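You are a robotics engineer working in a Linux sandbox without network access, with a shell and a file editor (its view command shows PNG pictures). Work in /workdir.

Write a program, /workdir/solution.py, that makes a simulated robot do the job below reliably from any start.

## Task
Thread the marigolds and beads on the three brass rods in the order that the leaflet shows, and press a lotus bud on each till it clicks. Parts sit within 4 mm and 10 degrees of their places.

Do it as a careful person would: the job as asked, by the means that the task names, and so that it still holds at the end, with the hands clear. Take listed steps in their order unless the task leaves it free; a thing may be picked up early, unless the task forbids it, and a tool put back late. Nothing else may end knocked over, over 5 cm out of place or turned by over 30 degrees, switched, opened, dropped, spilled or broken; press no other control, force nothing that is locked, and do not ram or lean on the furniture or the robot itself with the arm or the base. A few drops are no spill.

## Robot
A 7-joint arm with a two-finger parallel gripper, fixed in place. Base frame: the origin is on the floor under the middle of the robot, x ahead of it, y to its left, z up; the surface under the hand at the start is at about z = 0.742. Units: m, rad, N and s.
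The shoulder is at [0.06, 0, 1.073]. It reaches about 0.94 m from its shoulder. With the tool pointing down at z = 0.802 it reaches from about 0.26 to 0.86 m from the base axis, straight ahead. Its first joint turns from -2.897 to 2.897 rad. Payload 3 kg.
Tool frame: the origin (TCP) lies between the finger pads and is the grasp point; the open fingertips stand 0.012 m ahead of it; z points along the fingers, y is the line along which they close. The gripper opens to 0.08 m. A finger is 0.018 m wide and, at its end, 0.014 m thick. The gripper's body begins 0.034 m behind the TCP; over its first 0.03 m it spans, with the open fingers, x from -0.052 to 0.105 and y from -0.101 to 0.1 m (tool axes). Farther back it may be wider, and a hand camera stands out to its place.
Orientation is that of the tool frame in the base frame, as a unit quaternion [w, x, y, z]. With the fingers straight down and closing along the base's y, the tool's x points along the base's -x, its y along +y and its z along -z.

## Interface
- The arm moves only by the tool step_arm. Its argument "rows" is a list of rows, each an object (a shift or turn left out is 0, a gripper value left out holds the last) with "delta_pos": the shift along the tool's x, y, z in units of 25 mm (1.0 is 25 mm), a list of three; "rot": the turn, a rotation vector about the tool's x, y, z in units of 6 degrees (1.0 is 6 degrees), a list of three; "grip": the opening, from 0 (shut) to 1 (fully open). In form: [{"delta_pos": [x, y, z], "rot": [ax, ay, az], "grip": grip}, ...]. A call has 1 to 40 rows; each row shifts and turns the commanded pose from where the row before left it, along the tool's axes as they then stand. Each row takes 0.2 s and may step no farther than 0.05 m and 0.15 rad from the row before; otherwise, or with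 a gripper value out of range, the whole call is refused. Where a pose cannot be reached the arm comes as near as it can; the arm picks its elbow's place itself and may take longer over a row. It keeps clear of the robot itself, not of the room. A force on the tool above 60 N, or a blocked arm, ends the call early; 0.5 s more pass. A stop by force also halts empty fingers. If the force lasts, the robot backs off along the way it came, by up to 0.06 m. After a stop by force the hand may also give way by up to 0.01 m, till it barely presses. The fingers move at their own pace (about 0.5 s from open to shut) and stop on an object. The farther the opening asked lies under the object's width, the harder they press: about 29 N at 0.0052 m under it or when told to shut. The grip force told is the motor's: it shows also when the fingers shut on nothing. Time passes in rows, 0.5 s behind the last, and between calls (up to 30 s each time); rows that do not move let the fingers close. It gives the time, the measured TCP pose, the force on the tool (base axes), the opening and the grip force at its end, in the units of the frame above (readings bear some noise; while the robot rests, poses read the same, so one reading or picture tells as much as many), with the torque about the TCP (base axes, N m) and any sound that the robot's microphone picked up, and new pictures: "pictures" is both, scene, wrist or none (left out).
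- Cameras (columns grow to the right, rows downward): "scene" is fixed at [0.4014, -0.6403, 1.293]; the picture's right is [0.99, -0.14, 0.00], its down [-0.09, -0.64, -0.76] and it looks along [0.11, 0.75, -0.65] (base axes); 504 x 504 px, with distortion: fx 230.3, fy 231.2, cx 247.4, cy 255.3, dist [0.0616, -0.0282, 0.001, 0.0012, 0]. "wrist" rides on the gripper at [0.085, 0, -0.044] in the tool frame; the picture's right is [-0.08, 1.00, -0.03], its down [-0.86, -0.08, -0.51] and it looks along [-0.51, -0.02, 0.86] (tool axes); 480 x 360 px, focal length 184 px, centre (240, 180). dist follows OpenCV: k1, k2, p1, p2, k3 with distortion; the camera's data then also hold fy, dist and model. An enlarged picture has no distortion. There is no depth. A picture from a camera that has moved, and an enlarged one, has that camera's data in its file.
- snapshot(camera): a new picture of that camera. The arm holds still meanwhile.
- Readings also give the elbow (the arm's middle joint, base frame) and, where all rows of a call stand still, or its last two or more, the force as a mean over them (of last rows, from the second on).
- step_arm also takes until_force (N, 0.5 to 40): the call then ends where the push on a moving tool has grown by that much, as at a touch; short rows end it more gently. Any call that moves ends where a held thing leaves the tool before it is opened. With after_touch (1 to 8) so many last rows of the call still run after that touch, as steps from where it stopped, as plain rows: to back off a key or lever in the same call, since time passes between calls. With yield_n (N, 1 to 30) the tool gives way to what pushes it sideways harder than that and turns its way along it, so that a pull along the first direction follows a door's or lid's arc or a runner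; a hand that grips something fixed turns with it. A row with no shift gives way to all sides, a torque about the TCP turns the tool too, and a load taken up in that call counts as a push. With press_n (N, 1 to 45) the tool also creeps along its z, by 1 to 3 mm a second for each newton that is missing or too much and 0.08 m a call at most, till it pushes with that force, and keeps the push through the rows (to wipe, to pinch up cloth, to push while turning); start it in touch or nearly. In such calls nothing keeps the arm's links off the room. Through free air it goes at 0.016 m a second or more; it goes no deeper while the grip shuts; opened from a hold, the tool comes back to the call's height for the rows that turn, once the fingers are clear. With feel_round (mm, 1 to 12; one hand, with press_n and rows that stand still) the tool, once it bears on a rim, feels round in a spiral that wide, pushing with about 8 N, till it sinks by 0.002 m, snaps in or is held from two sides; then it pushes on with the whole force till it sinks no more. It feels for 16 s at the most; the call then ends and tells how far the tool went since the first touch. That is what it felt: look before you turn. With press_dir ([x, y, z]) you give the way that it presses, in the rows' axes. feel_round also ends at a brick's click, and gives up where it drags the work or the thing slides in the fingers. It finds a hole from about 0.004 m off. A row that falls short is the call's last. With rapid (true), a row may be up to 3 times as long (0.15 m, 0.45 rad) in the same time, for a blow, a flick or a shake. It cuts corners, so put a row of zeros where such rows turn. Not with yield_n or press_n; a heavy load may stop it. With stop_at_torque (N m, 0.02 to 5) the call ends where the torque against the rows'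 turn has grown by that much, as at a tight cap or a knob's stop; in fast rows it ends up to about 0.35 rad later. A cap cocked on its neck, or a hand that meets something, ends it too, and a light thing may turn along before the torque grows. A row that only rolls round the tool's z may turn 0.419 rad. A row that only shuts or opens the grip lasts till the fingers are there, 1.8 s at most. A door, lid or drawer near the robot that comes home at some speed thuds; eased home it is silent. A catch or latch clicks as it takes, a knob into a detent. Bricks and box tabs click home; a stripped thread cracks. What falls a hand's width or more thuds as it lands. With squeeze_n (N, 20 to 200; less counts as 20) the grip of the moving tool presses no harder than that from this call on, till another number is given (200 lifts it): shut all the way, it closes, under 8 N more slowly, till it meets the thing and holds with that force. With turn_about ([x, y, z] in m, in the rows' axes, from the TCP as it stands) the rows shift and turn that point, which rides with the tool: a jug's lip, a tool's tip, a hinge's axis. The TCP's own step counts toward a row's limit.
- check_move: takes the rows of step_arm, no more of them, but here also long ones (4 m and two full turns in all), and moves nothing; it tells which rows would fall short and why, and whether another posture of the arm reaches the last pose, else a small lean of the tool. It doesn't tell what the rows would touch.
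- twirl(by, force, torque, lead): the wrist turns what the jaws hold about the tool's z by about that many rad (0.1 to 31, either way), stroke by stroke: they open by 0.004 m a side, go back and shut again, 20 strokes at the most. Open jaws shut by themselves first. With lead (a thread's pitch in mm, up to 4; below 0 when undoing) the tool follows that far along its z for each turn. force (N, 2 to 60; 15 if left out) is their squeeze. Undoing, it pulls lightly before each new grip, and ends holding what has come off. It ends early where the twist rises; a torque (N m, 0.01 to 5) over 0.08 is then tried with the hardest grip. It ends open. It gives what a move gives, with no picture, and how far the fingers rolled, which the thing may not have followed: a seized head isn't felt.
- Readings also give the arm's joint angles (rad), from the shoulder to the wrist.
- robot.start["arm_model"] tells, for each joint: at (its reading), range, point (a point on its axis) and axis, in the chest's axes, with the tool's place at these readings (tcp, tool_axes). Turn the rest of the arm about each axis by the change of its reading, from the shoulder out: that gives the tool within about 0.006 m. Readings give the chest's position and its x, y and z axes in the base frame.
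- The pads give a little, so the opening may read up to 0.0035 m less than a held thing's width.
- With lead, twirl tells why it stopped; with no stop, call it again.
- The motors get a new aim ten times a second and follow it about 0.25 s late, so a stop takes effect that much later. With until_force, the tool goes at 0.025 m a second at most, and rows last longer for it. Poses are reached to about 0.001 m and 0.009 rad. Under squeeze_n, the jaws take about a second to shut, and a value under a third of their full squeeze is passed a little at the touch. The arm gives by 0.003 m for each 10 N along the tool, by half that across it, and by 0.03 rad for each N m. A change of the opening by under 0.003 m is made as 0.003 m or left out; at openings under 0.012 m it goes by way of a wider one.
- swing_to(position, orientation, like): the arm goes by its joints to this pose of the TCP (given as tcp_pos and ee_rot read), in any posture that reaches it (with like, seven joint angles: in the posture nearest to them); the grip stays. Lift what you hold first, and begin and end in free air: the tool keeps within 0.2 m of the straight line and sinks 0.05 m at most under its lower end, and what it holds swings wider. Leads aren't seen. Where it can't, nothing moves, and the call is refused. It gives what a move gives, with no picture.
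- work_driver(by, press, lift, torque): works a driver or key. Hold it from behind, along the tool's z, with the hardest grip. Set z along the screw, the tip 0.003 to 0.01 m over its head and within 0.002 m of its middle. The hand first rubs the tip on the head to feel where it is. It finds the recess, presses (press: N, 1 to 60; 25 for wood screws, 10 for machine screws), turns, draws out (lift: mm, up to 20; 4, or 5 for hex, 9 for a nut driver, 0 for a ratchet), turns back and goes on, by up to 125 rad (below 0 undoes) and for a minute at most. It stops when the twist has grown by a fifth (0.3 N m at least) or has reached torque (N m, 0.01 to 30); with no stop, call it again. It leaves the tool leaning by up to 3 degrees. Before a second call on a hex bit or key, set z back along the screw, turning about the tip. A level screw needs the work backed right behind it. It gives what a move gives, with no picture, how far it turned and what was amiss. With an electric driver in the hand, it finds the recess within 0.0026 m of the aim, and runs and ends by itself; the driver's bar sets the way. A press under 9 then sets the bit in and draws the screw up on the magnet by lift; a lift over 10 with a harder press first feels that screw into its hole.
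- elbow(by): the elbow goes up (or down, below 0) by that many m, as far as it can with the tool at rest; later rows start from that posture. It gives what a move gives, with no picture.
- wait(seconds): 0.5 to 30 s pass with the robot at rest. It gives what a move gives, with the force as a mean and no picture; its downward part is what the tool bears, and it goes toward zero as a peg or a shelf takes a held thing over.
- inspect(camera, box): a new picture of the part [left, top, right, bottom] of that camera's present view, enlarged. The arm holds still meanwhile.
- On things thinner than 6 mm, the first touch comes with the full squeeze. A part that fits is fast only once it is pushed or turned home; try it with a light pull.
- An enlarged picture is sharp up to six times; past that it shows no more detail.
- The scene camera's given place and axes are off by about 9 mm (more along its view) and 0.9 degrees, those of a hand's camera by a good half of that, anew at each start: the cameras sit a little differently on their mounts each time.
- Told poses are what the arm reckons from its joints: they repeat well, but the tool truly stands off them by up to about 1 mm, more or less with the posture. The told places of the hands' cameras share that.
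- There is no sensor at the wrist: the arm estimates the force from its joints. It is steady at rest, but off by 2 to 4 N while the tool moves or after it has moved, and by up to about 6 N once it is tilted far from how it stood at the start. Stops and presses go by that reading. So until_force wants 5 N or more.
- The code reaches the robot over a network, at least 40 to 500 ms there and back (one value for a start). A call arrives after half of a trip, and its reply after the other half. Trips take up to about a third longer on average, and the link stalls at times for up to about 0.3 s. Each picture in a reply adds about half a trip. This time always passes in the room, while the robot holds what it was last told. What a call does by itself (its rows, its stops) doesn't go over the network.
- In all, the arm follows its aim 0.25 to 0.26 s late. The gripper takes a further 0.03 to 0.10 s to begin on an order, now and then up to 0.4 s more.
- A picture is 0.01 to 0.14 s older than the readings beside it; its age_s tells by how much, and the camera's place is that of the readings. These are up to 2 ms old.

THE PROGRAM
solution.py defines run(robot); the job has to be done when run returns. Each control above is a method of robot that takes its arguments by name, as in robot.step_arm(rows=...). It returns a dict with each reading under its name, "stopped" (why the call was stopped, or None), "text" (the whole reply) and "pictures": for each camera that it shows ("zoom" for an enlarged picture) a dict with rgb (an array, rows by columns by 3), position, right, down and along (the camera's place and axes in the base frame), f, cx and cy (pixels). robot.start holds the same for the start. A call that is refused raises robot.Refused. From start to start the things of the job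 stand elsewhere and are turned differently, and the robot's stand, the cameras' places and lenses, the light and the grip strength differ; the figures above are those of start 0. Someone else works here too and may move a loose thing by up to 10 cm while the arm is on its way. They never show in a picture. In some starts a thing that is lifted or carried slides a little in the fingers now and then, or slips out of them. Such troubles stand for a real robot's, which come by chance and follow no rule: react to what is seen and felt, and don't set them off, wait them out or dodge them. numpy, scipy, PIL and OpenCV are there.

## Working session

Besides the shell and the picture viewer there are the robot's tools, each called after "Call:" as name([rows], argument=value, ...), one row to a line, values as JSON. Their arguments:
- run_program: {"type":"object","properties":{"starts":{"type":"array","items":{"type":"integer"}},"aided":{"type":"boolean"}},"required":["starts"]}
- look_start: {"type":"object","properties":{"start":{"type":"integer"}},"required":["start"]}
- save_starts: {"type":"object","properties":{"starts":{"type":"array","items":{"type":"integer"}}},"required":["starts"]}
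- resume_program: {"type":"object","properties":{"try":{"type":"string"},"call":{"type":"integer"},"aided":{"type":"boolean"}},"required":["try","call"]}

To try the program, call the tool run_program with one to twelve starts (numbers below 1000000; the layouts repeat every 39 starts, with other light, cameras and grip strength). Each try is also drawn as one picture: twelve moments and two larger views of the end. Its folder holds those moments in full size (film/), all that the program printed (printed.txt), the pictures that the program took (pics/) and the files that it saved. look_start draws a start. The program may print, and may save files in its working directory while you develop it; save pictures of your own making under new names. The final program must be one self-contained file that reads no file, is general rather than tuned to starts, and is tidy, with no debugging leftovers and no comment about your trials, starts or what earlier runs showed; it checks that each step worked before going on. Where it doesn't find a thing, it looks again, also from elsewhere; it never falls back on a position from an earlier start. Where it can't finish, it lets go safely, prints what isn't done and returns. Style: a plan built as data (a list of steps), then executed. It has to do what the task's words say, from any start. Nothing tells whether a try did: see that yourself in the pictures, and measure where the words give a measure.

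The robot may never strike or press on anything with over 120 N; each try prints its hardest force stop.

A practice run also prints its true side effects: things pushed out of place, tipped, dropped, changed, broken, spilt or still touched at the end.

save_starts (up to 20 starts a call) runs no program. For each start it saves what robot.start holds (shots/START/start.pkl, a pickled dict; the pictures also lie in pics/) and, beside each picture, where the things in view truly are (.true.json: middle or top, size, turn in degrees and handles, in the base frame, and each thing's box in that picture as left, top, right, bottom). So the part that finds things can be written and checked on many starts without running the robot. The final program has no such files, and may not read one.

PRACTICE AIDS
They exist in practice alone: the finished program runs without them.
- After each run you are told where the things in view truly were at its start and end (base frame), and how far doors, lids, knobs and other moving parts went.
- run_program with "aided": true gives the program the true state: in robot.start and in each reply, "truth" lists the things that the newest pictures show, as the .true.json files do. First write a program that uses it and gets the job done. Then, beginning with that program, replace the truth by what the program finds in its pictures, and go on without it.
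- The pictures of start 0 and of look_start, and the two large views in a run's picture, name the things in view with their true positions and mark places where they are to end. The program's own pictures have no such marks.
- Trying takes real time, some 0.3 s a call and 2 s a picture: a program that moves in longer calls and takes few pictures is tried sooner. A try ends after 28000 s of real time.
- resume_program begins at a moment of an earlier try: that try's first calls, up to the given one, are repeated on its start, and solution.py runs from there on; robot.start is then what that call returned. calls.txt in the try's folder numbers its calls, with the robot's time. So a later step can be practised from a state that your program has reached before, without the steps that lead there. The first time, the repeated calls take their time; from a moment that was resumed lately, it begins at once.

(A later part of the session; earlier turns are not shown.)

View /workdir/view/a.png

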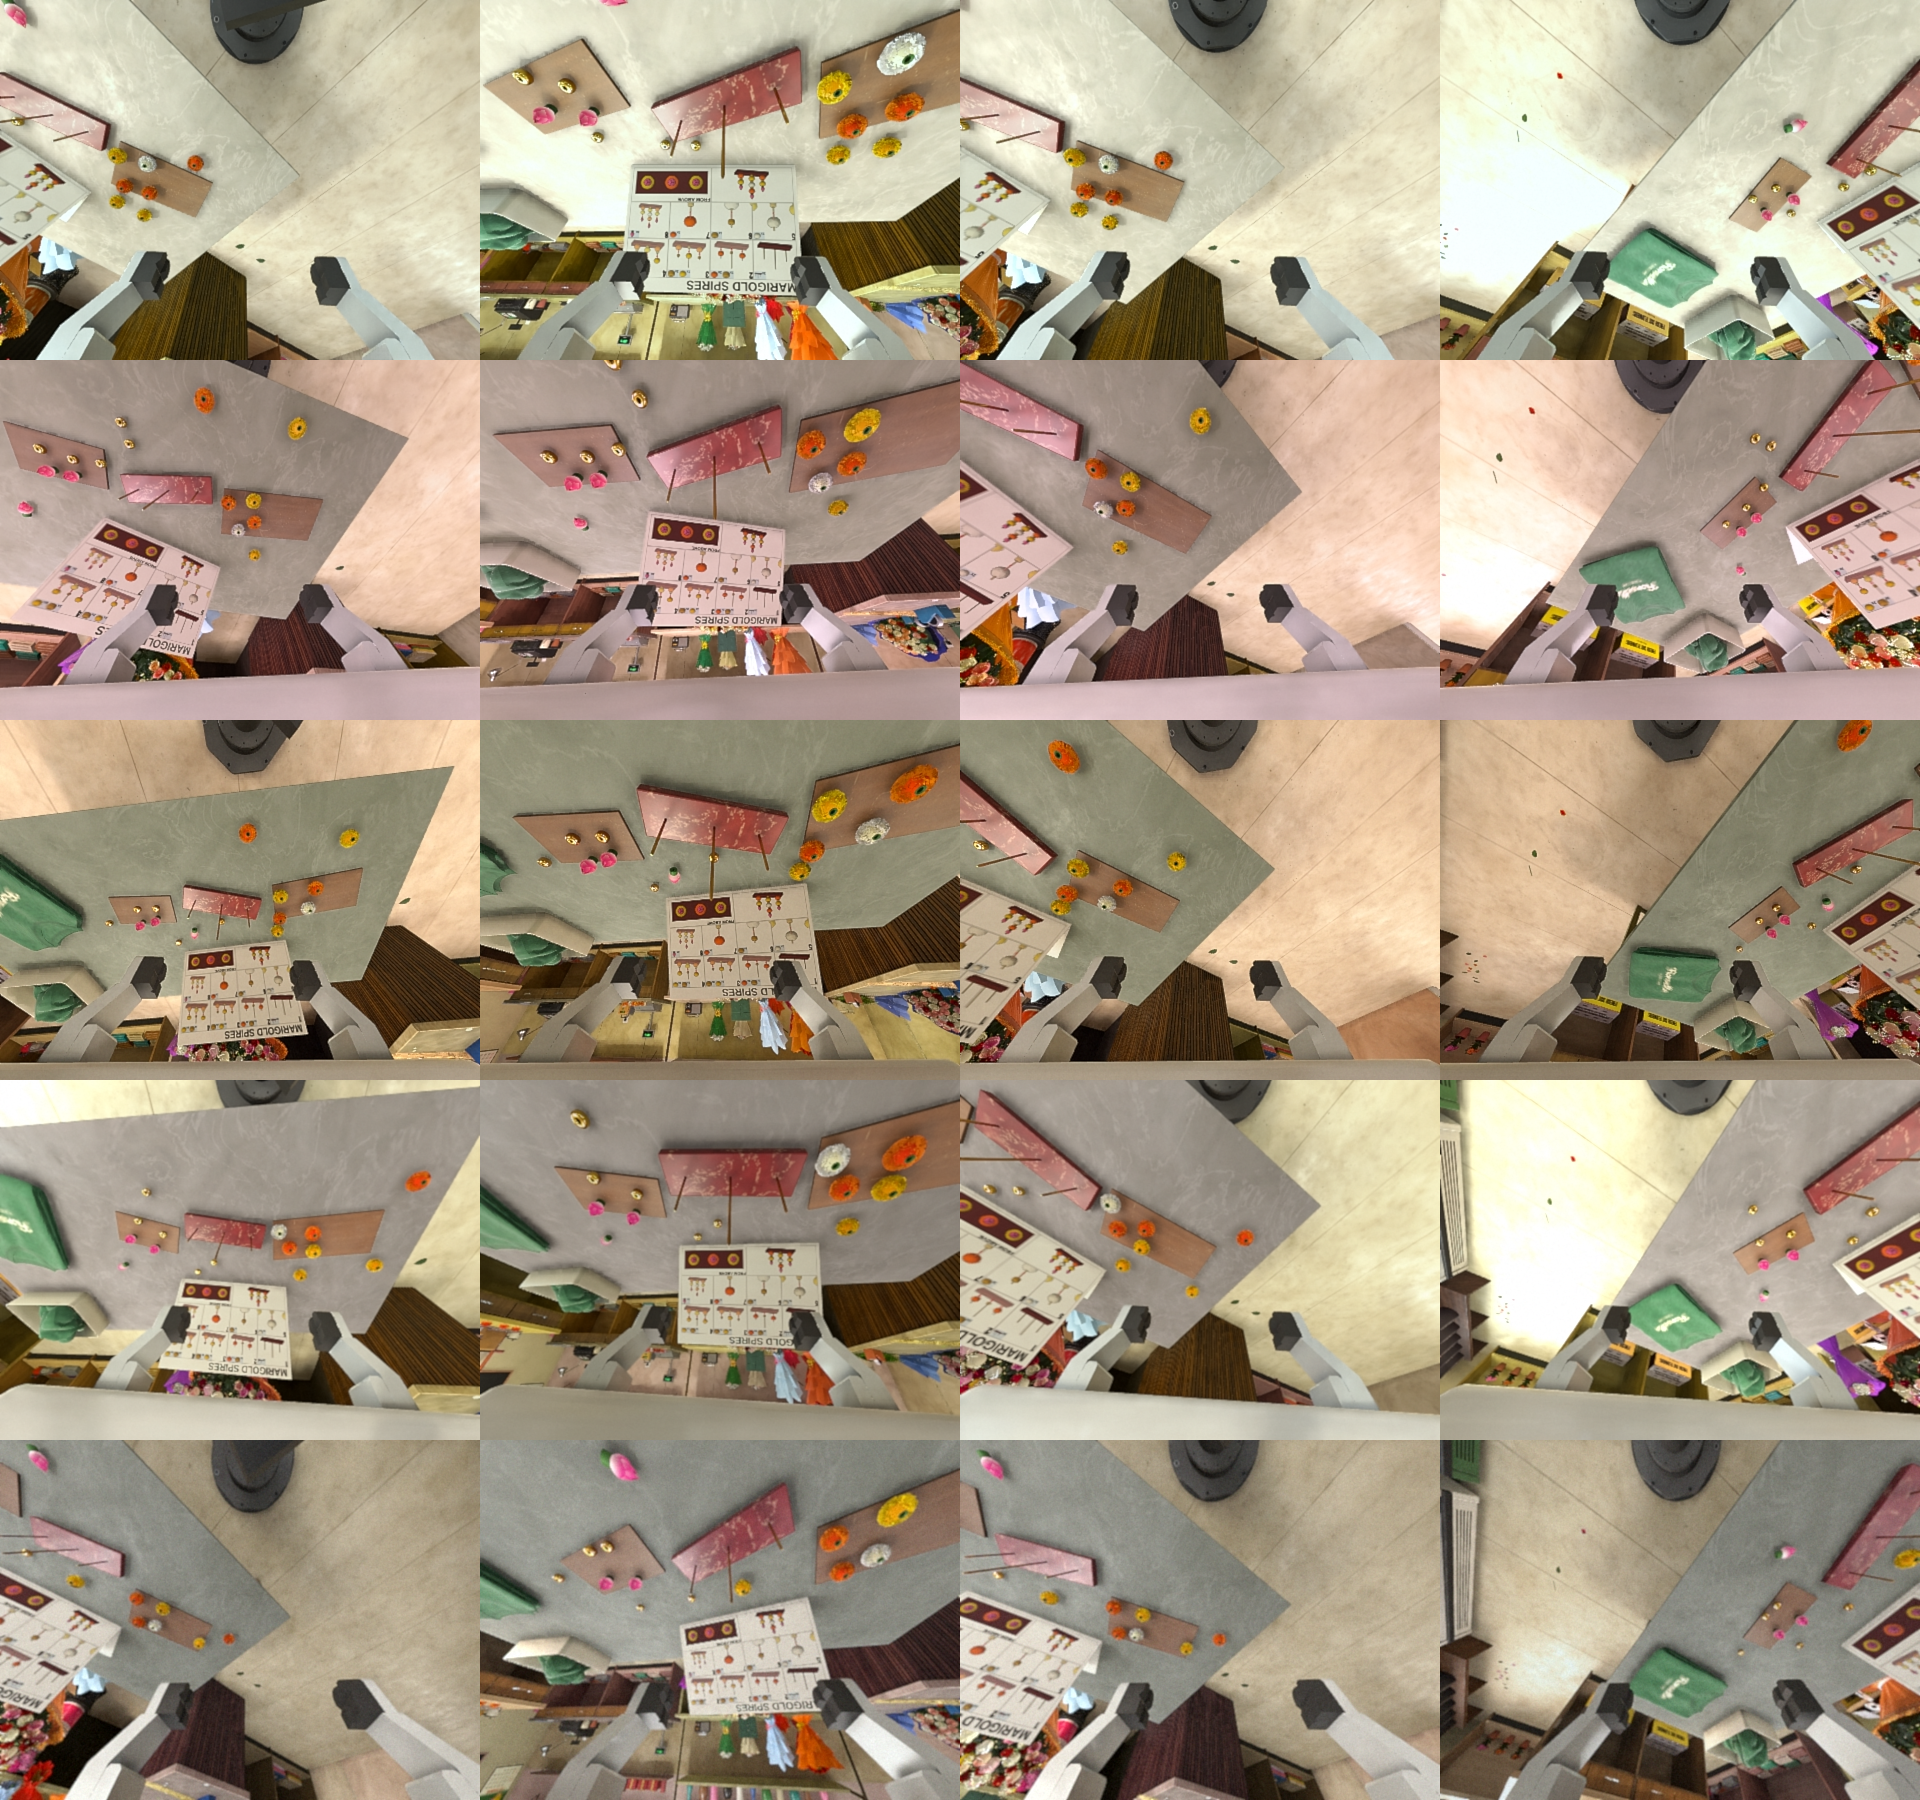

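```bash
cd /workdir && ls && ls dev runs view | head -120
```

```text
dev
pics
runs
shots
solution.py
start0
view
dev:
ba0.py
base.py
base2.py
e1.py
e2.py
e3.py
e4.py
e5.py
lay.py
mos.py
sheet.py
tile.py

runs:
003_start0
004_start0
004_start1
004_start2
004_start3
004_start39
004_start4
004_start40
004_start5
005_start0
006_start0
007_start0
008_start0
008_start1
008_start11
008_start14
008_start17
008_start19
008_start2
008_start21
008_start26
008_start3
008_start4
008_start6

view:
a.png
leaf_0.png
leaf_1.png
leaf_2.png
leaf_3.png
leaf_39.png
leaf_4.png
leaf_40.png
leaf_5.png
scenes.png
```

```bash
cd /workdir && cat dev/base.py dev/base2.py dev/ba0.py dev/e5.py
```

```text
import numpy as np, cv2, pickle, time, os
from scipy.spatial.transform import Rotation as Rot
from PIL import Image
def quat2R(q): return Rot.from_quat([q[1],q[2],q[3],q[0]]).as_matrix()
def Rz(a): return Rot.from_rotvec([0,0,a]).as_matrix()
def Ry(a): return Rot.from_rotvec([0,a,0]).as_matrix()
def Rx(a): return Rot.from_rotvec([a,0,0]).as_matrix()
DOWN=np.diag([-1.,1,-1])
def ori(yaw,pitch=0): return Rz(yaw)@Ry(-pitch)@DOWN
def proj(c,P):
    d=np.asarray(P)-c['position']
    z=d@c['along']
    return np.stack([c['cx']+c['f']*(d@c['right'])/z,c['cy']+c.get('fy',c['f'])*(d@c['down'])/z],-1)
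class Arm:
    def __init__(s,robot):
        s.r=robot; s.take(robot.start); s.grip=None
    def take(s,o):
        s.o=o; s.p=np.array(o['tcp_pos']); s.R=quat2R(o['ee_rot']); return o
    def rows(s,p,R,step=0.04,turn=0.13,p0=None,R0=None):
        p0=s.p if p0 is None else p0; R0=s.R if R0 is None else R0
        rv=Rot.from_matrix(R0.T@R).as_rotvec()
        n=int(max(1,np.ceil(np.linalg.norm(p-p0)/step),np.ceil(np.linalg.norm(rv)/turn)))
        out=[]
        for i in range(n):
            Ri=R0@Rot.from_rotvec(rv*i/n).as_matrix()
            out.append(dict(delta_pos=(Ri.T@(p-p0)/n/0.025).tolist(),rot=(rv/n/np.radians(6)).tolist()))
        return out
    def go(s,p,R=None,step=0.04,turn=0.13,grip=None,**k):
        R=s.R if R is None else R
        p=np.array(p,float)
        rows=s.rows(p,R,step,turn)
        if grip is not None: rows[0]['grip']=grip/0.08
        while len(rows)>40:
            s.take(s.r.step_arm(rows=rows[:40],**{a:b for a,b in k.items() if a!='pictures'})); rows=rows[40:]
        o=s.take(s.r.step_arm(rows=rows,**k))
        print('go',np.round(p,4),'err',np.round((s.p-p)*1000,1),np.round(np.degrees(Rot.from_matrix(s.R@R.T).as_rotvec()),2),o['stopped'],o['wrist_force'],o['grip_width'],o['clock'])
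        return o
    def jaw(s,w,**k):
        o=s.take(s.r.step_arm(rows=[dict(grip=w/0.08),{},{}],**k)); print('jaw',w,o['grip_width'],o['grip_force'],o['wrist_force']); return o
    def zoom(s,cam,c,P,half):
        u,v=proj(c,P)
        H,W=c['rgb'].shape[:2]
        b=[int(max(0,u-half)),int(max(0,v-half)),int(min(W,u+half)),int(min(H,v+half))]
        return s.r.inspect(camera=cam,box=b)
class Arm2(Arm):
    def __init__(s,robot):
        super().__init__(robot); s.cp=s.p.copy(); s.cR=s.R.copy(); s.log=[]
    def go(s,p,R=None,step=0.04,turn=0.13,grip=None,rest=0,**k):
        R=s.cR if R is None else R
        p=np.array(p,float)
        rows=s.rows(p,R,step,turn,s.cp,s.cR)+[{}]*rest
        if grip is not None: rows[0]['grip']=grip/0.08
        o=s.take(s.r.step_arm(rows=rows,**k))
        s.cp,s.cR=(p,R) if not o['stopped'] else (s.p.copy(),s.R.copy())
        extra=[l for l in o['text'].split('\n') if l.split(':')[0] not in ('clock','tcp_pos','ee_rot','wrist_force','torque','grip_width','grip_force','joint angles','elbow',"joints allow a turn about the tool's z of",'chest position','chest axes')]
        if k or rest or o['stopped']: print('z %.4f'%s.p[2],'err',np.round((s.p-p)*1000,1),(o['stopped'] or '')[:17],o['wrist_force'],o['grip_width'],o['grip_force'],o['clock'],[e for e in extra if e[:4] not in ('stop','mean')])
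        return o
    def shot(s,P=None,half=60):
        if not hasattr(s,'M'):
            w=s.r.start['pictures']['wrist'];R=quat2R(s.r.start['ee_rot'])
            s.M={k:R.T@w[k] for k in('right','down','along')}; s.M.update(position=R.T@(w['position']-s.r.start['tcp_pos']),f=w['f'],cx=240,cy=180,rgb=w['rgb'])
        P=s.p+0.008*s.R[:,2] if P is None else P
        z=s.zoom('wrist',s.M,s.R.T@(P-s.p),half)
        s.log.append((s.o,z))
        for t in z.get('truth',[]):
            if np.linalg.norm(t['centre']-P)<0.03 and 'plinth' not in t['name']: print('   truth',t['centre'],np.round(s.R.T@(t['centre']-s.p)*1000,1),t['tilt'],z['truth'][0]['centre'],z['truth'][0]['yaw'])
        return z
import sys;sys.path.insert(0,'dev');from base import *
from scipy.optimize import least_squares
np.set_printoptions(precision=4,suppress=True,linewidth=150)
S,Z,H=pickle.load(open('runs/005_start0/S.pkl','rb'))
def CR(c): return np.array([c['right'],c['down'],c['along']]).T
for o in S:
    w=o['pictures']['wrist'];R=quat2R(o['ee_rot'])
    print(CR(w).T@(np.array(o['tcp_pos'])-w['position']), Rot.from_matrix(R.T@CR(w)).as_rotvec(), w['age_s'])
M=Rot.from_matrix([quat2R(o['ee_rot']).T@CR(o['pictures']['wrist']) for o in S]).mean().as_matrix()
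t0=[(147,1198),(393,1200),(642,1197),(896,1194),(1146,1200),(1404,1211),(1655,1203),(1907,1192)]
t1=[(150,1553),(405,1552),(645,1553),(894,1556),(1146,1559),(1405,1563),(1655,1566),(1907,1553)]
def res(x):
    r=[]
    for k,t in enumerate((t0,t1)):
        for i,(u,v) in enumerate(t):
            c=Z[i][k]; R=quat2R(S[i]['ee_rot'])
            C=R@Rot.from_rotvec(x[3:6]).as_matrix()@R.T@CR(c); p=c['position']+R@x[:3]
            d=C.T@(x[6+3*k:9+3*k]-p)
            uv=np.array([u-252*i+114+.5,v-1008-360*k+.5])
            r+=list((d[:2]-(uv-[c['cx'],c['cy']])/c['f']*d[2])*1000)
    return np.array(r)
r=least_squares(res,np.r_[np.zeros(6),.58,-.05,.87,.55,-.13,.94]); print(r.x,r.fun)
# sift
sift=cv2.SIFT_create(contrastThreshold=0.01,enable_precise_upscale=True)
F=[]
for o in S:
    g=cv2.cvtColor(o['pictures']['wrist']['rgb'],cv2.COLOR_RGB2GRAY)
    k,d=sift.detectAndCompute(g,None); F.append((np.array([p.pt for p in k])+.5,d)); print(len(k))
def rays(c,uv):
    d=np.c_[(uv-[c['cx'],c['cy']])/c['f'],np.ones(len(uv))]; return d/np.linalg.norm(d,axis=1)[:,None]
P=[]
for i in range(8):
    for j in range(i):
        m=[a for a,b in cv2.BFMatcher().knnMatch(F[i][1],F[j][1],k=2) if a.distance<0.7*b.distance]
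        if len(m)>5: P.append((i,j,F[i][0][[a.queryIdx for a in m]],F[j][0][[a.trainIdx for a in m]]))
def res2(x,keep=None):
    r=[]
    for i,j,a,b in P:
        q=[]
        for k,uv in((i,a),(j,b)):
            c=dict(S[k]['pictures']['wrist']); R=CR(c)@M.T
            if len(x)>6:c['f']*=1+x[6]; c['cx']+=x[7];c['cy']+=x[8]
            q.append((c['position']+R@x[:3],rays(c,uv)@(R@Rot.from_rotvec(x[3:6]).as_matrix()@M).T))
        t=q[1][0]-q[0][0]; n=np.cross(q[0][1],q[1][1])
        e=n@t/np.sqrt((np.cross(t,q[0][1])**2).sum(1)+(np.cross(t,q[1][1])**2).sum(1))*183
        e[np.linalg.norm(a-b,axis=1)<3]=100
        r.append(e)
    r=np.concatenate(r)
    return r if keep is None else r[keep]
for n in (6,9):
    x=np.zeros(n)
    for th in(8,2,.8):
        k=abs(res2(x))<th
        r=least_squares(res2,x,args=(k,),loss='cauchy',f_scale=th/4,x_scale=0.01); x=r.x
        print(k.sum(),len(k),x,np.median(abs(r.fun)))
    print(np.sqrt(np.diag(np.linalg.inv(r.jac.T@r.jac)))*0.2)
def run(robot):
    a=Arm2(robot); rng=np.random.default_rng(0)
    import builtins; pr=builtins.print; builtins.print=lambda *a,**k:None
    T=list(robot.start['truth'])
    def add(o):
        for t in o['truth']:
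            if not any(t['name']==u['name'] and np.linalg.norm(np.subtract(t['centre'],u['centre']))<0.005 for u in T): T.append(t)
        return o
    pl=T[0]; Z=np.array([0,0,1.]); B=np.array([.06,0,0])
    c=np.array(pl['centre'])*[1,1,0]; yaw=np.radians(pl['yaw']+90); z0=pl['foot_top_z'][0]; s=pl['size'][0]/0.26
    l=Rz(yaw)[:,1]; az=np.arctan2(c[1],c[0]-.06); f=Rz(az)[:,0]
    tips=[c+[0,0,z0+s*h]+l*k*0.0875*s for k,h in((1,.123),(0,.191),(-1,.123))]
    D=[('start',robot.start,robot.start['pictures']['wrist'],None)]
    def view(tag,p,R):
        o=add(a.go(p,R,step=0.048,turn=0.145,pictures='wrist')); D.append((tag,o,o['pictures']['wrist'],None)); return o['pictures']['wrist']
    def zoom(tag,w,P,rad,info=None):
        u=proj(w,P)
        if (P-w['position'])@w['along']<0 or (abs(u-[240,180])>[232,172]).any(): return
        h=max(30,w['f']*rad/((P-w['position'])@w['along']))
        z=add(a.zoom('wrist',w,P,h)); D.append((tag,a.o,z['pictures']['zoom'],info)); return z
    a0=np.arctan2(a.p[1],a.p[0]-.06)
    view('over',B+Rz(a0)@[.45,0,1.18],ori(a0,-.12))
    for dy,pt,dz,back in((-1,0,.26,0),(0,.3,.30,.06),(0,-.45,.26,.05),(1,0,.26,0)):
        w=view('cal',c+Z*(.742+dz)-back*f,ori(az+dy,pt))
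        for k in range(3): zoom('tip',w,tips[k]-0.01*Z,0.025,k)
        if pt>0:
            zoom('leaf',w,c+0.3*Rz(yaw)[:,0]+Z*.85,0.2)
            lf=[t for t in T if 'leaflet' in t['name']]
            if lf:
                t=lf[0]; R=Rz(np.radians(t['yaw']+90))
                zoom('final',w,np.array(t['centre'])+R@[-.045,.09,-.085]*s,0.06)
    azs=az+np.radians([45,15,-15,-45])
    for k,b in enumerate(azs):
        w=view('sweep',B+Rz(b)@[.49,0,1.12],ori(b,-.12))
        for t in list(T):
            if t['name'] in('silk marigold','gilt bead','lotus bud'):
                p=np.array(t['centre'])
                if np.argmin(abs(azs-np.arctan2(p[1],p[0]-.06)))==k: zoom('part',w,p+rng.normal(0,.003,3),0.04,t)
    pickle.dump((T,D),open('D.pkl','wb'))
    builtins.print=pr
```

View /workdir/start0/pics/000_scene.png

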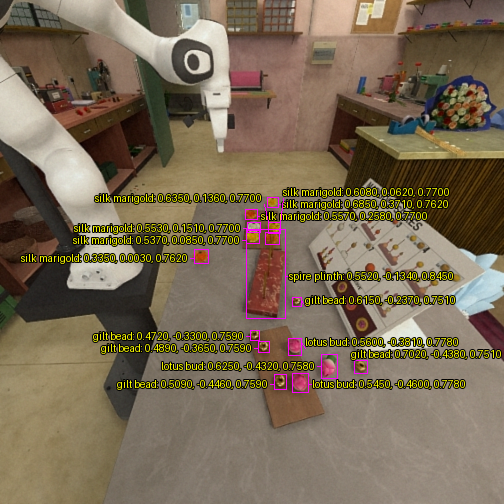

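View /workdir/start0/pics/000_wrist.png

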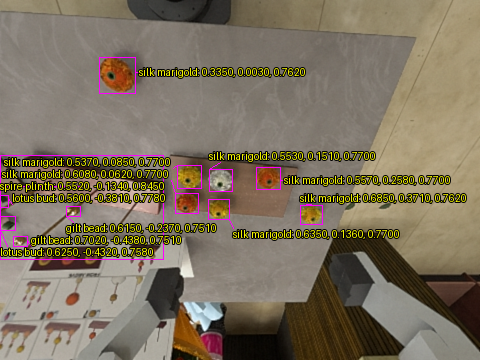

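```bash
cd /workdir && cat dev/mos.py dev/tile.py; cat > dev/m1.py <<'E'
import sys;sys.path.insert(0,'dev');from base import *
name=sys.argv[1]; per=int(sys.argv[2]); sz=int(sys.argv[3])
ims=[]
for s in (0,1,2,3,4,6,11,14,17,19,21,26):
    T,D=pickle.load(open(f'runs/008_start{s}/D.pkl','rb'))
    L=[d for d in D if (d[0]=='part' and name in d[3]['name']) or d[0]==name]
    for d in L[:per]:
        im=d[2]['rgb']; h,w=im.shape[:2]; m=min(h,w)
        ims.append(cv2.resize(im[(h-m)//2:(h+m)//2,(w-m)//2:(w+m)//2],(sz,sz),interpolation=cv2.INTER_AREA))
n=1500//sz
while len(ims)%n: ims.append(ims[0]*0)
Image.fromarray(np.vstack([np.hstack(ims[i:i+n]) for i in range(0,len(ims),n)])).save('view/m_'+name+'.png')
E
python dev/m1.py marigold 4 187; python dev/m1.py bead 4 187; python dev/m1.py bud 3 214; python dev/m1.py tip 4 187
```

```text
import sys,pickle,glob,numpy as np,cv2
from PIL import Image
def KR(c): return np.array([[c['f'],0,c['cx']],[0,c['f'],c['cy']],[0,0,1]])@np.array([c['right'],c['down'],c['along']])
for f in sorted(glob.glob('runs/*/S.pkl')):
    S=pickle.load(open(f,'rb')); w=S[0]
    v=dict(f=700,cx=600,cy=400,right=-w['right'],down=-w['down'],along=w['along'])
    out=np.zeros((860,1200,3),np.uint8)
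    for c in S:
        H=KR(v)@np.linalg.inv(KR(c))
        im=cv2.warpPerspective(c['rgb'],H,(1200,860),flags=cv2.INTER_CUBIC); m=cv2.warpPerspective(np.ones(c['rgb'].shape[:2],np.uint8),H,(1200,860))
        m=cv2.erode(m,np.ones((5,5)))
        out[m>0]=im[m>0]
    Image.fromarray(out).save('view/leaf_'+f.split('/')[1].split('start')[1]+'.png')
import sys,numpy as np
from PIL import Image,ImageDraw
out=sys.argv[1]; n=int(sys.argv[2]); fs=sys.argv[3:]
ims=[Image.open(f).convert('RGB') for f in fs]
W=max(i.width for i in ims);H=max(i.height for i in ims)
S=Image.new('RGB',(W*n,H*((len(ims)+n-1)//n)))
for k,(i,f) in enumerate(zip(ims,fs)):
    ImageDraw.Draw(i).text((2,2),'/'.join(f.split('/')[1::2]),fill=(0,255,255))
    S.paste(i,(k%n*W,k//n*H))
S.save(out)
```

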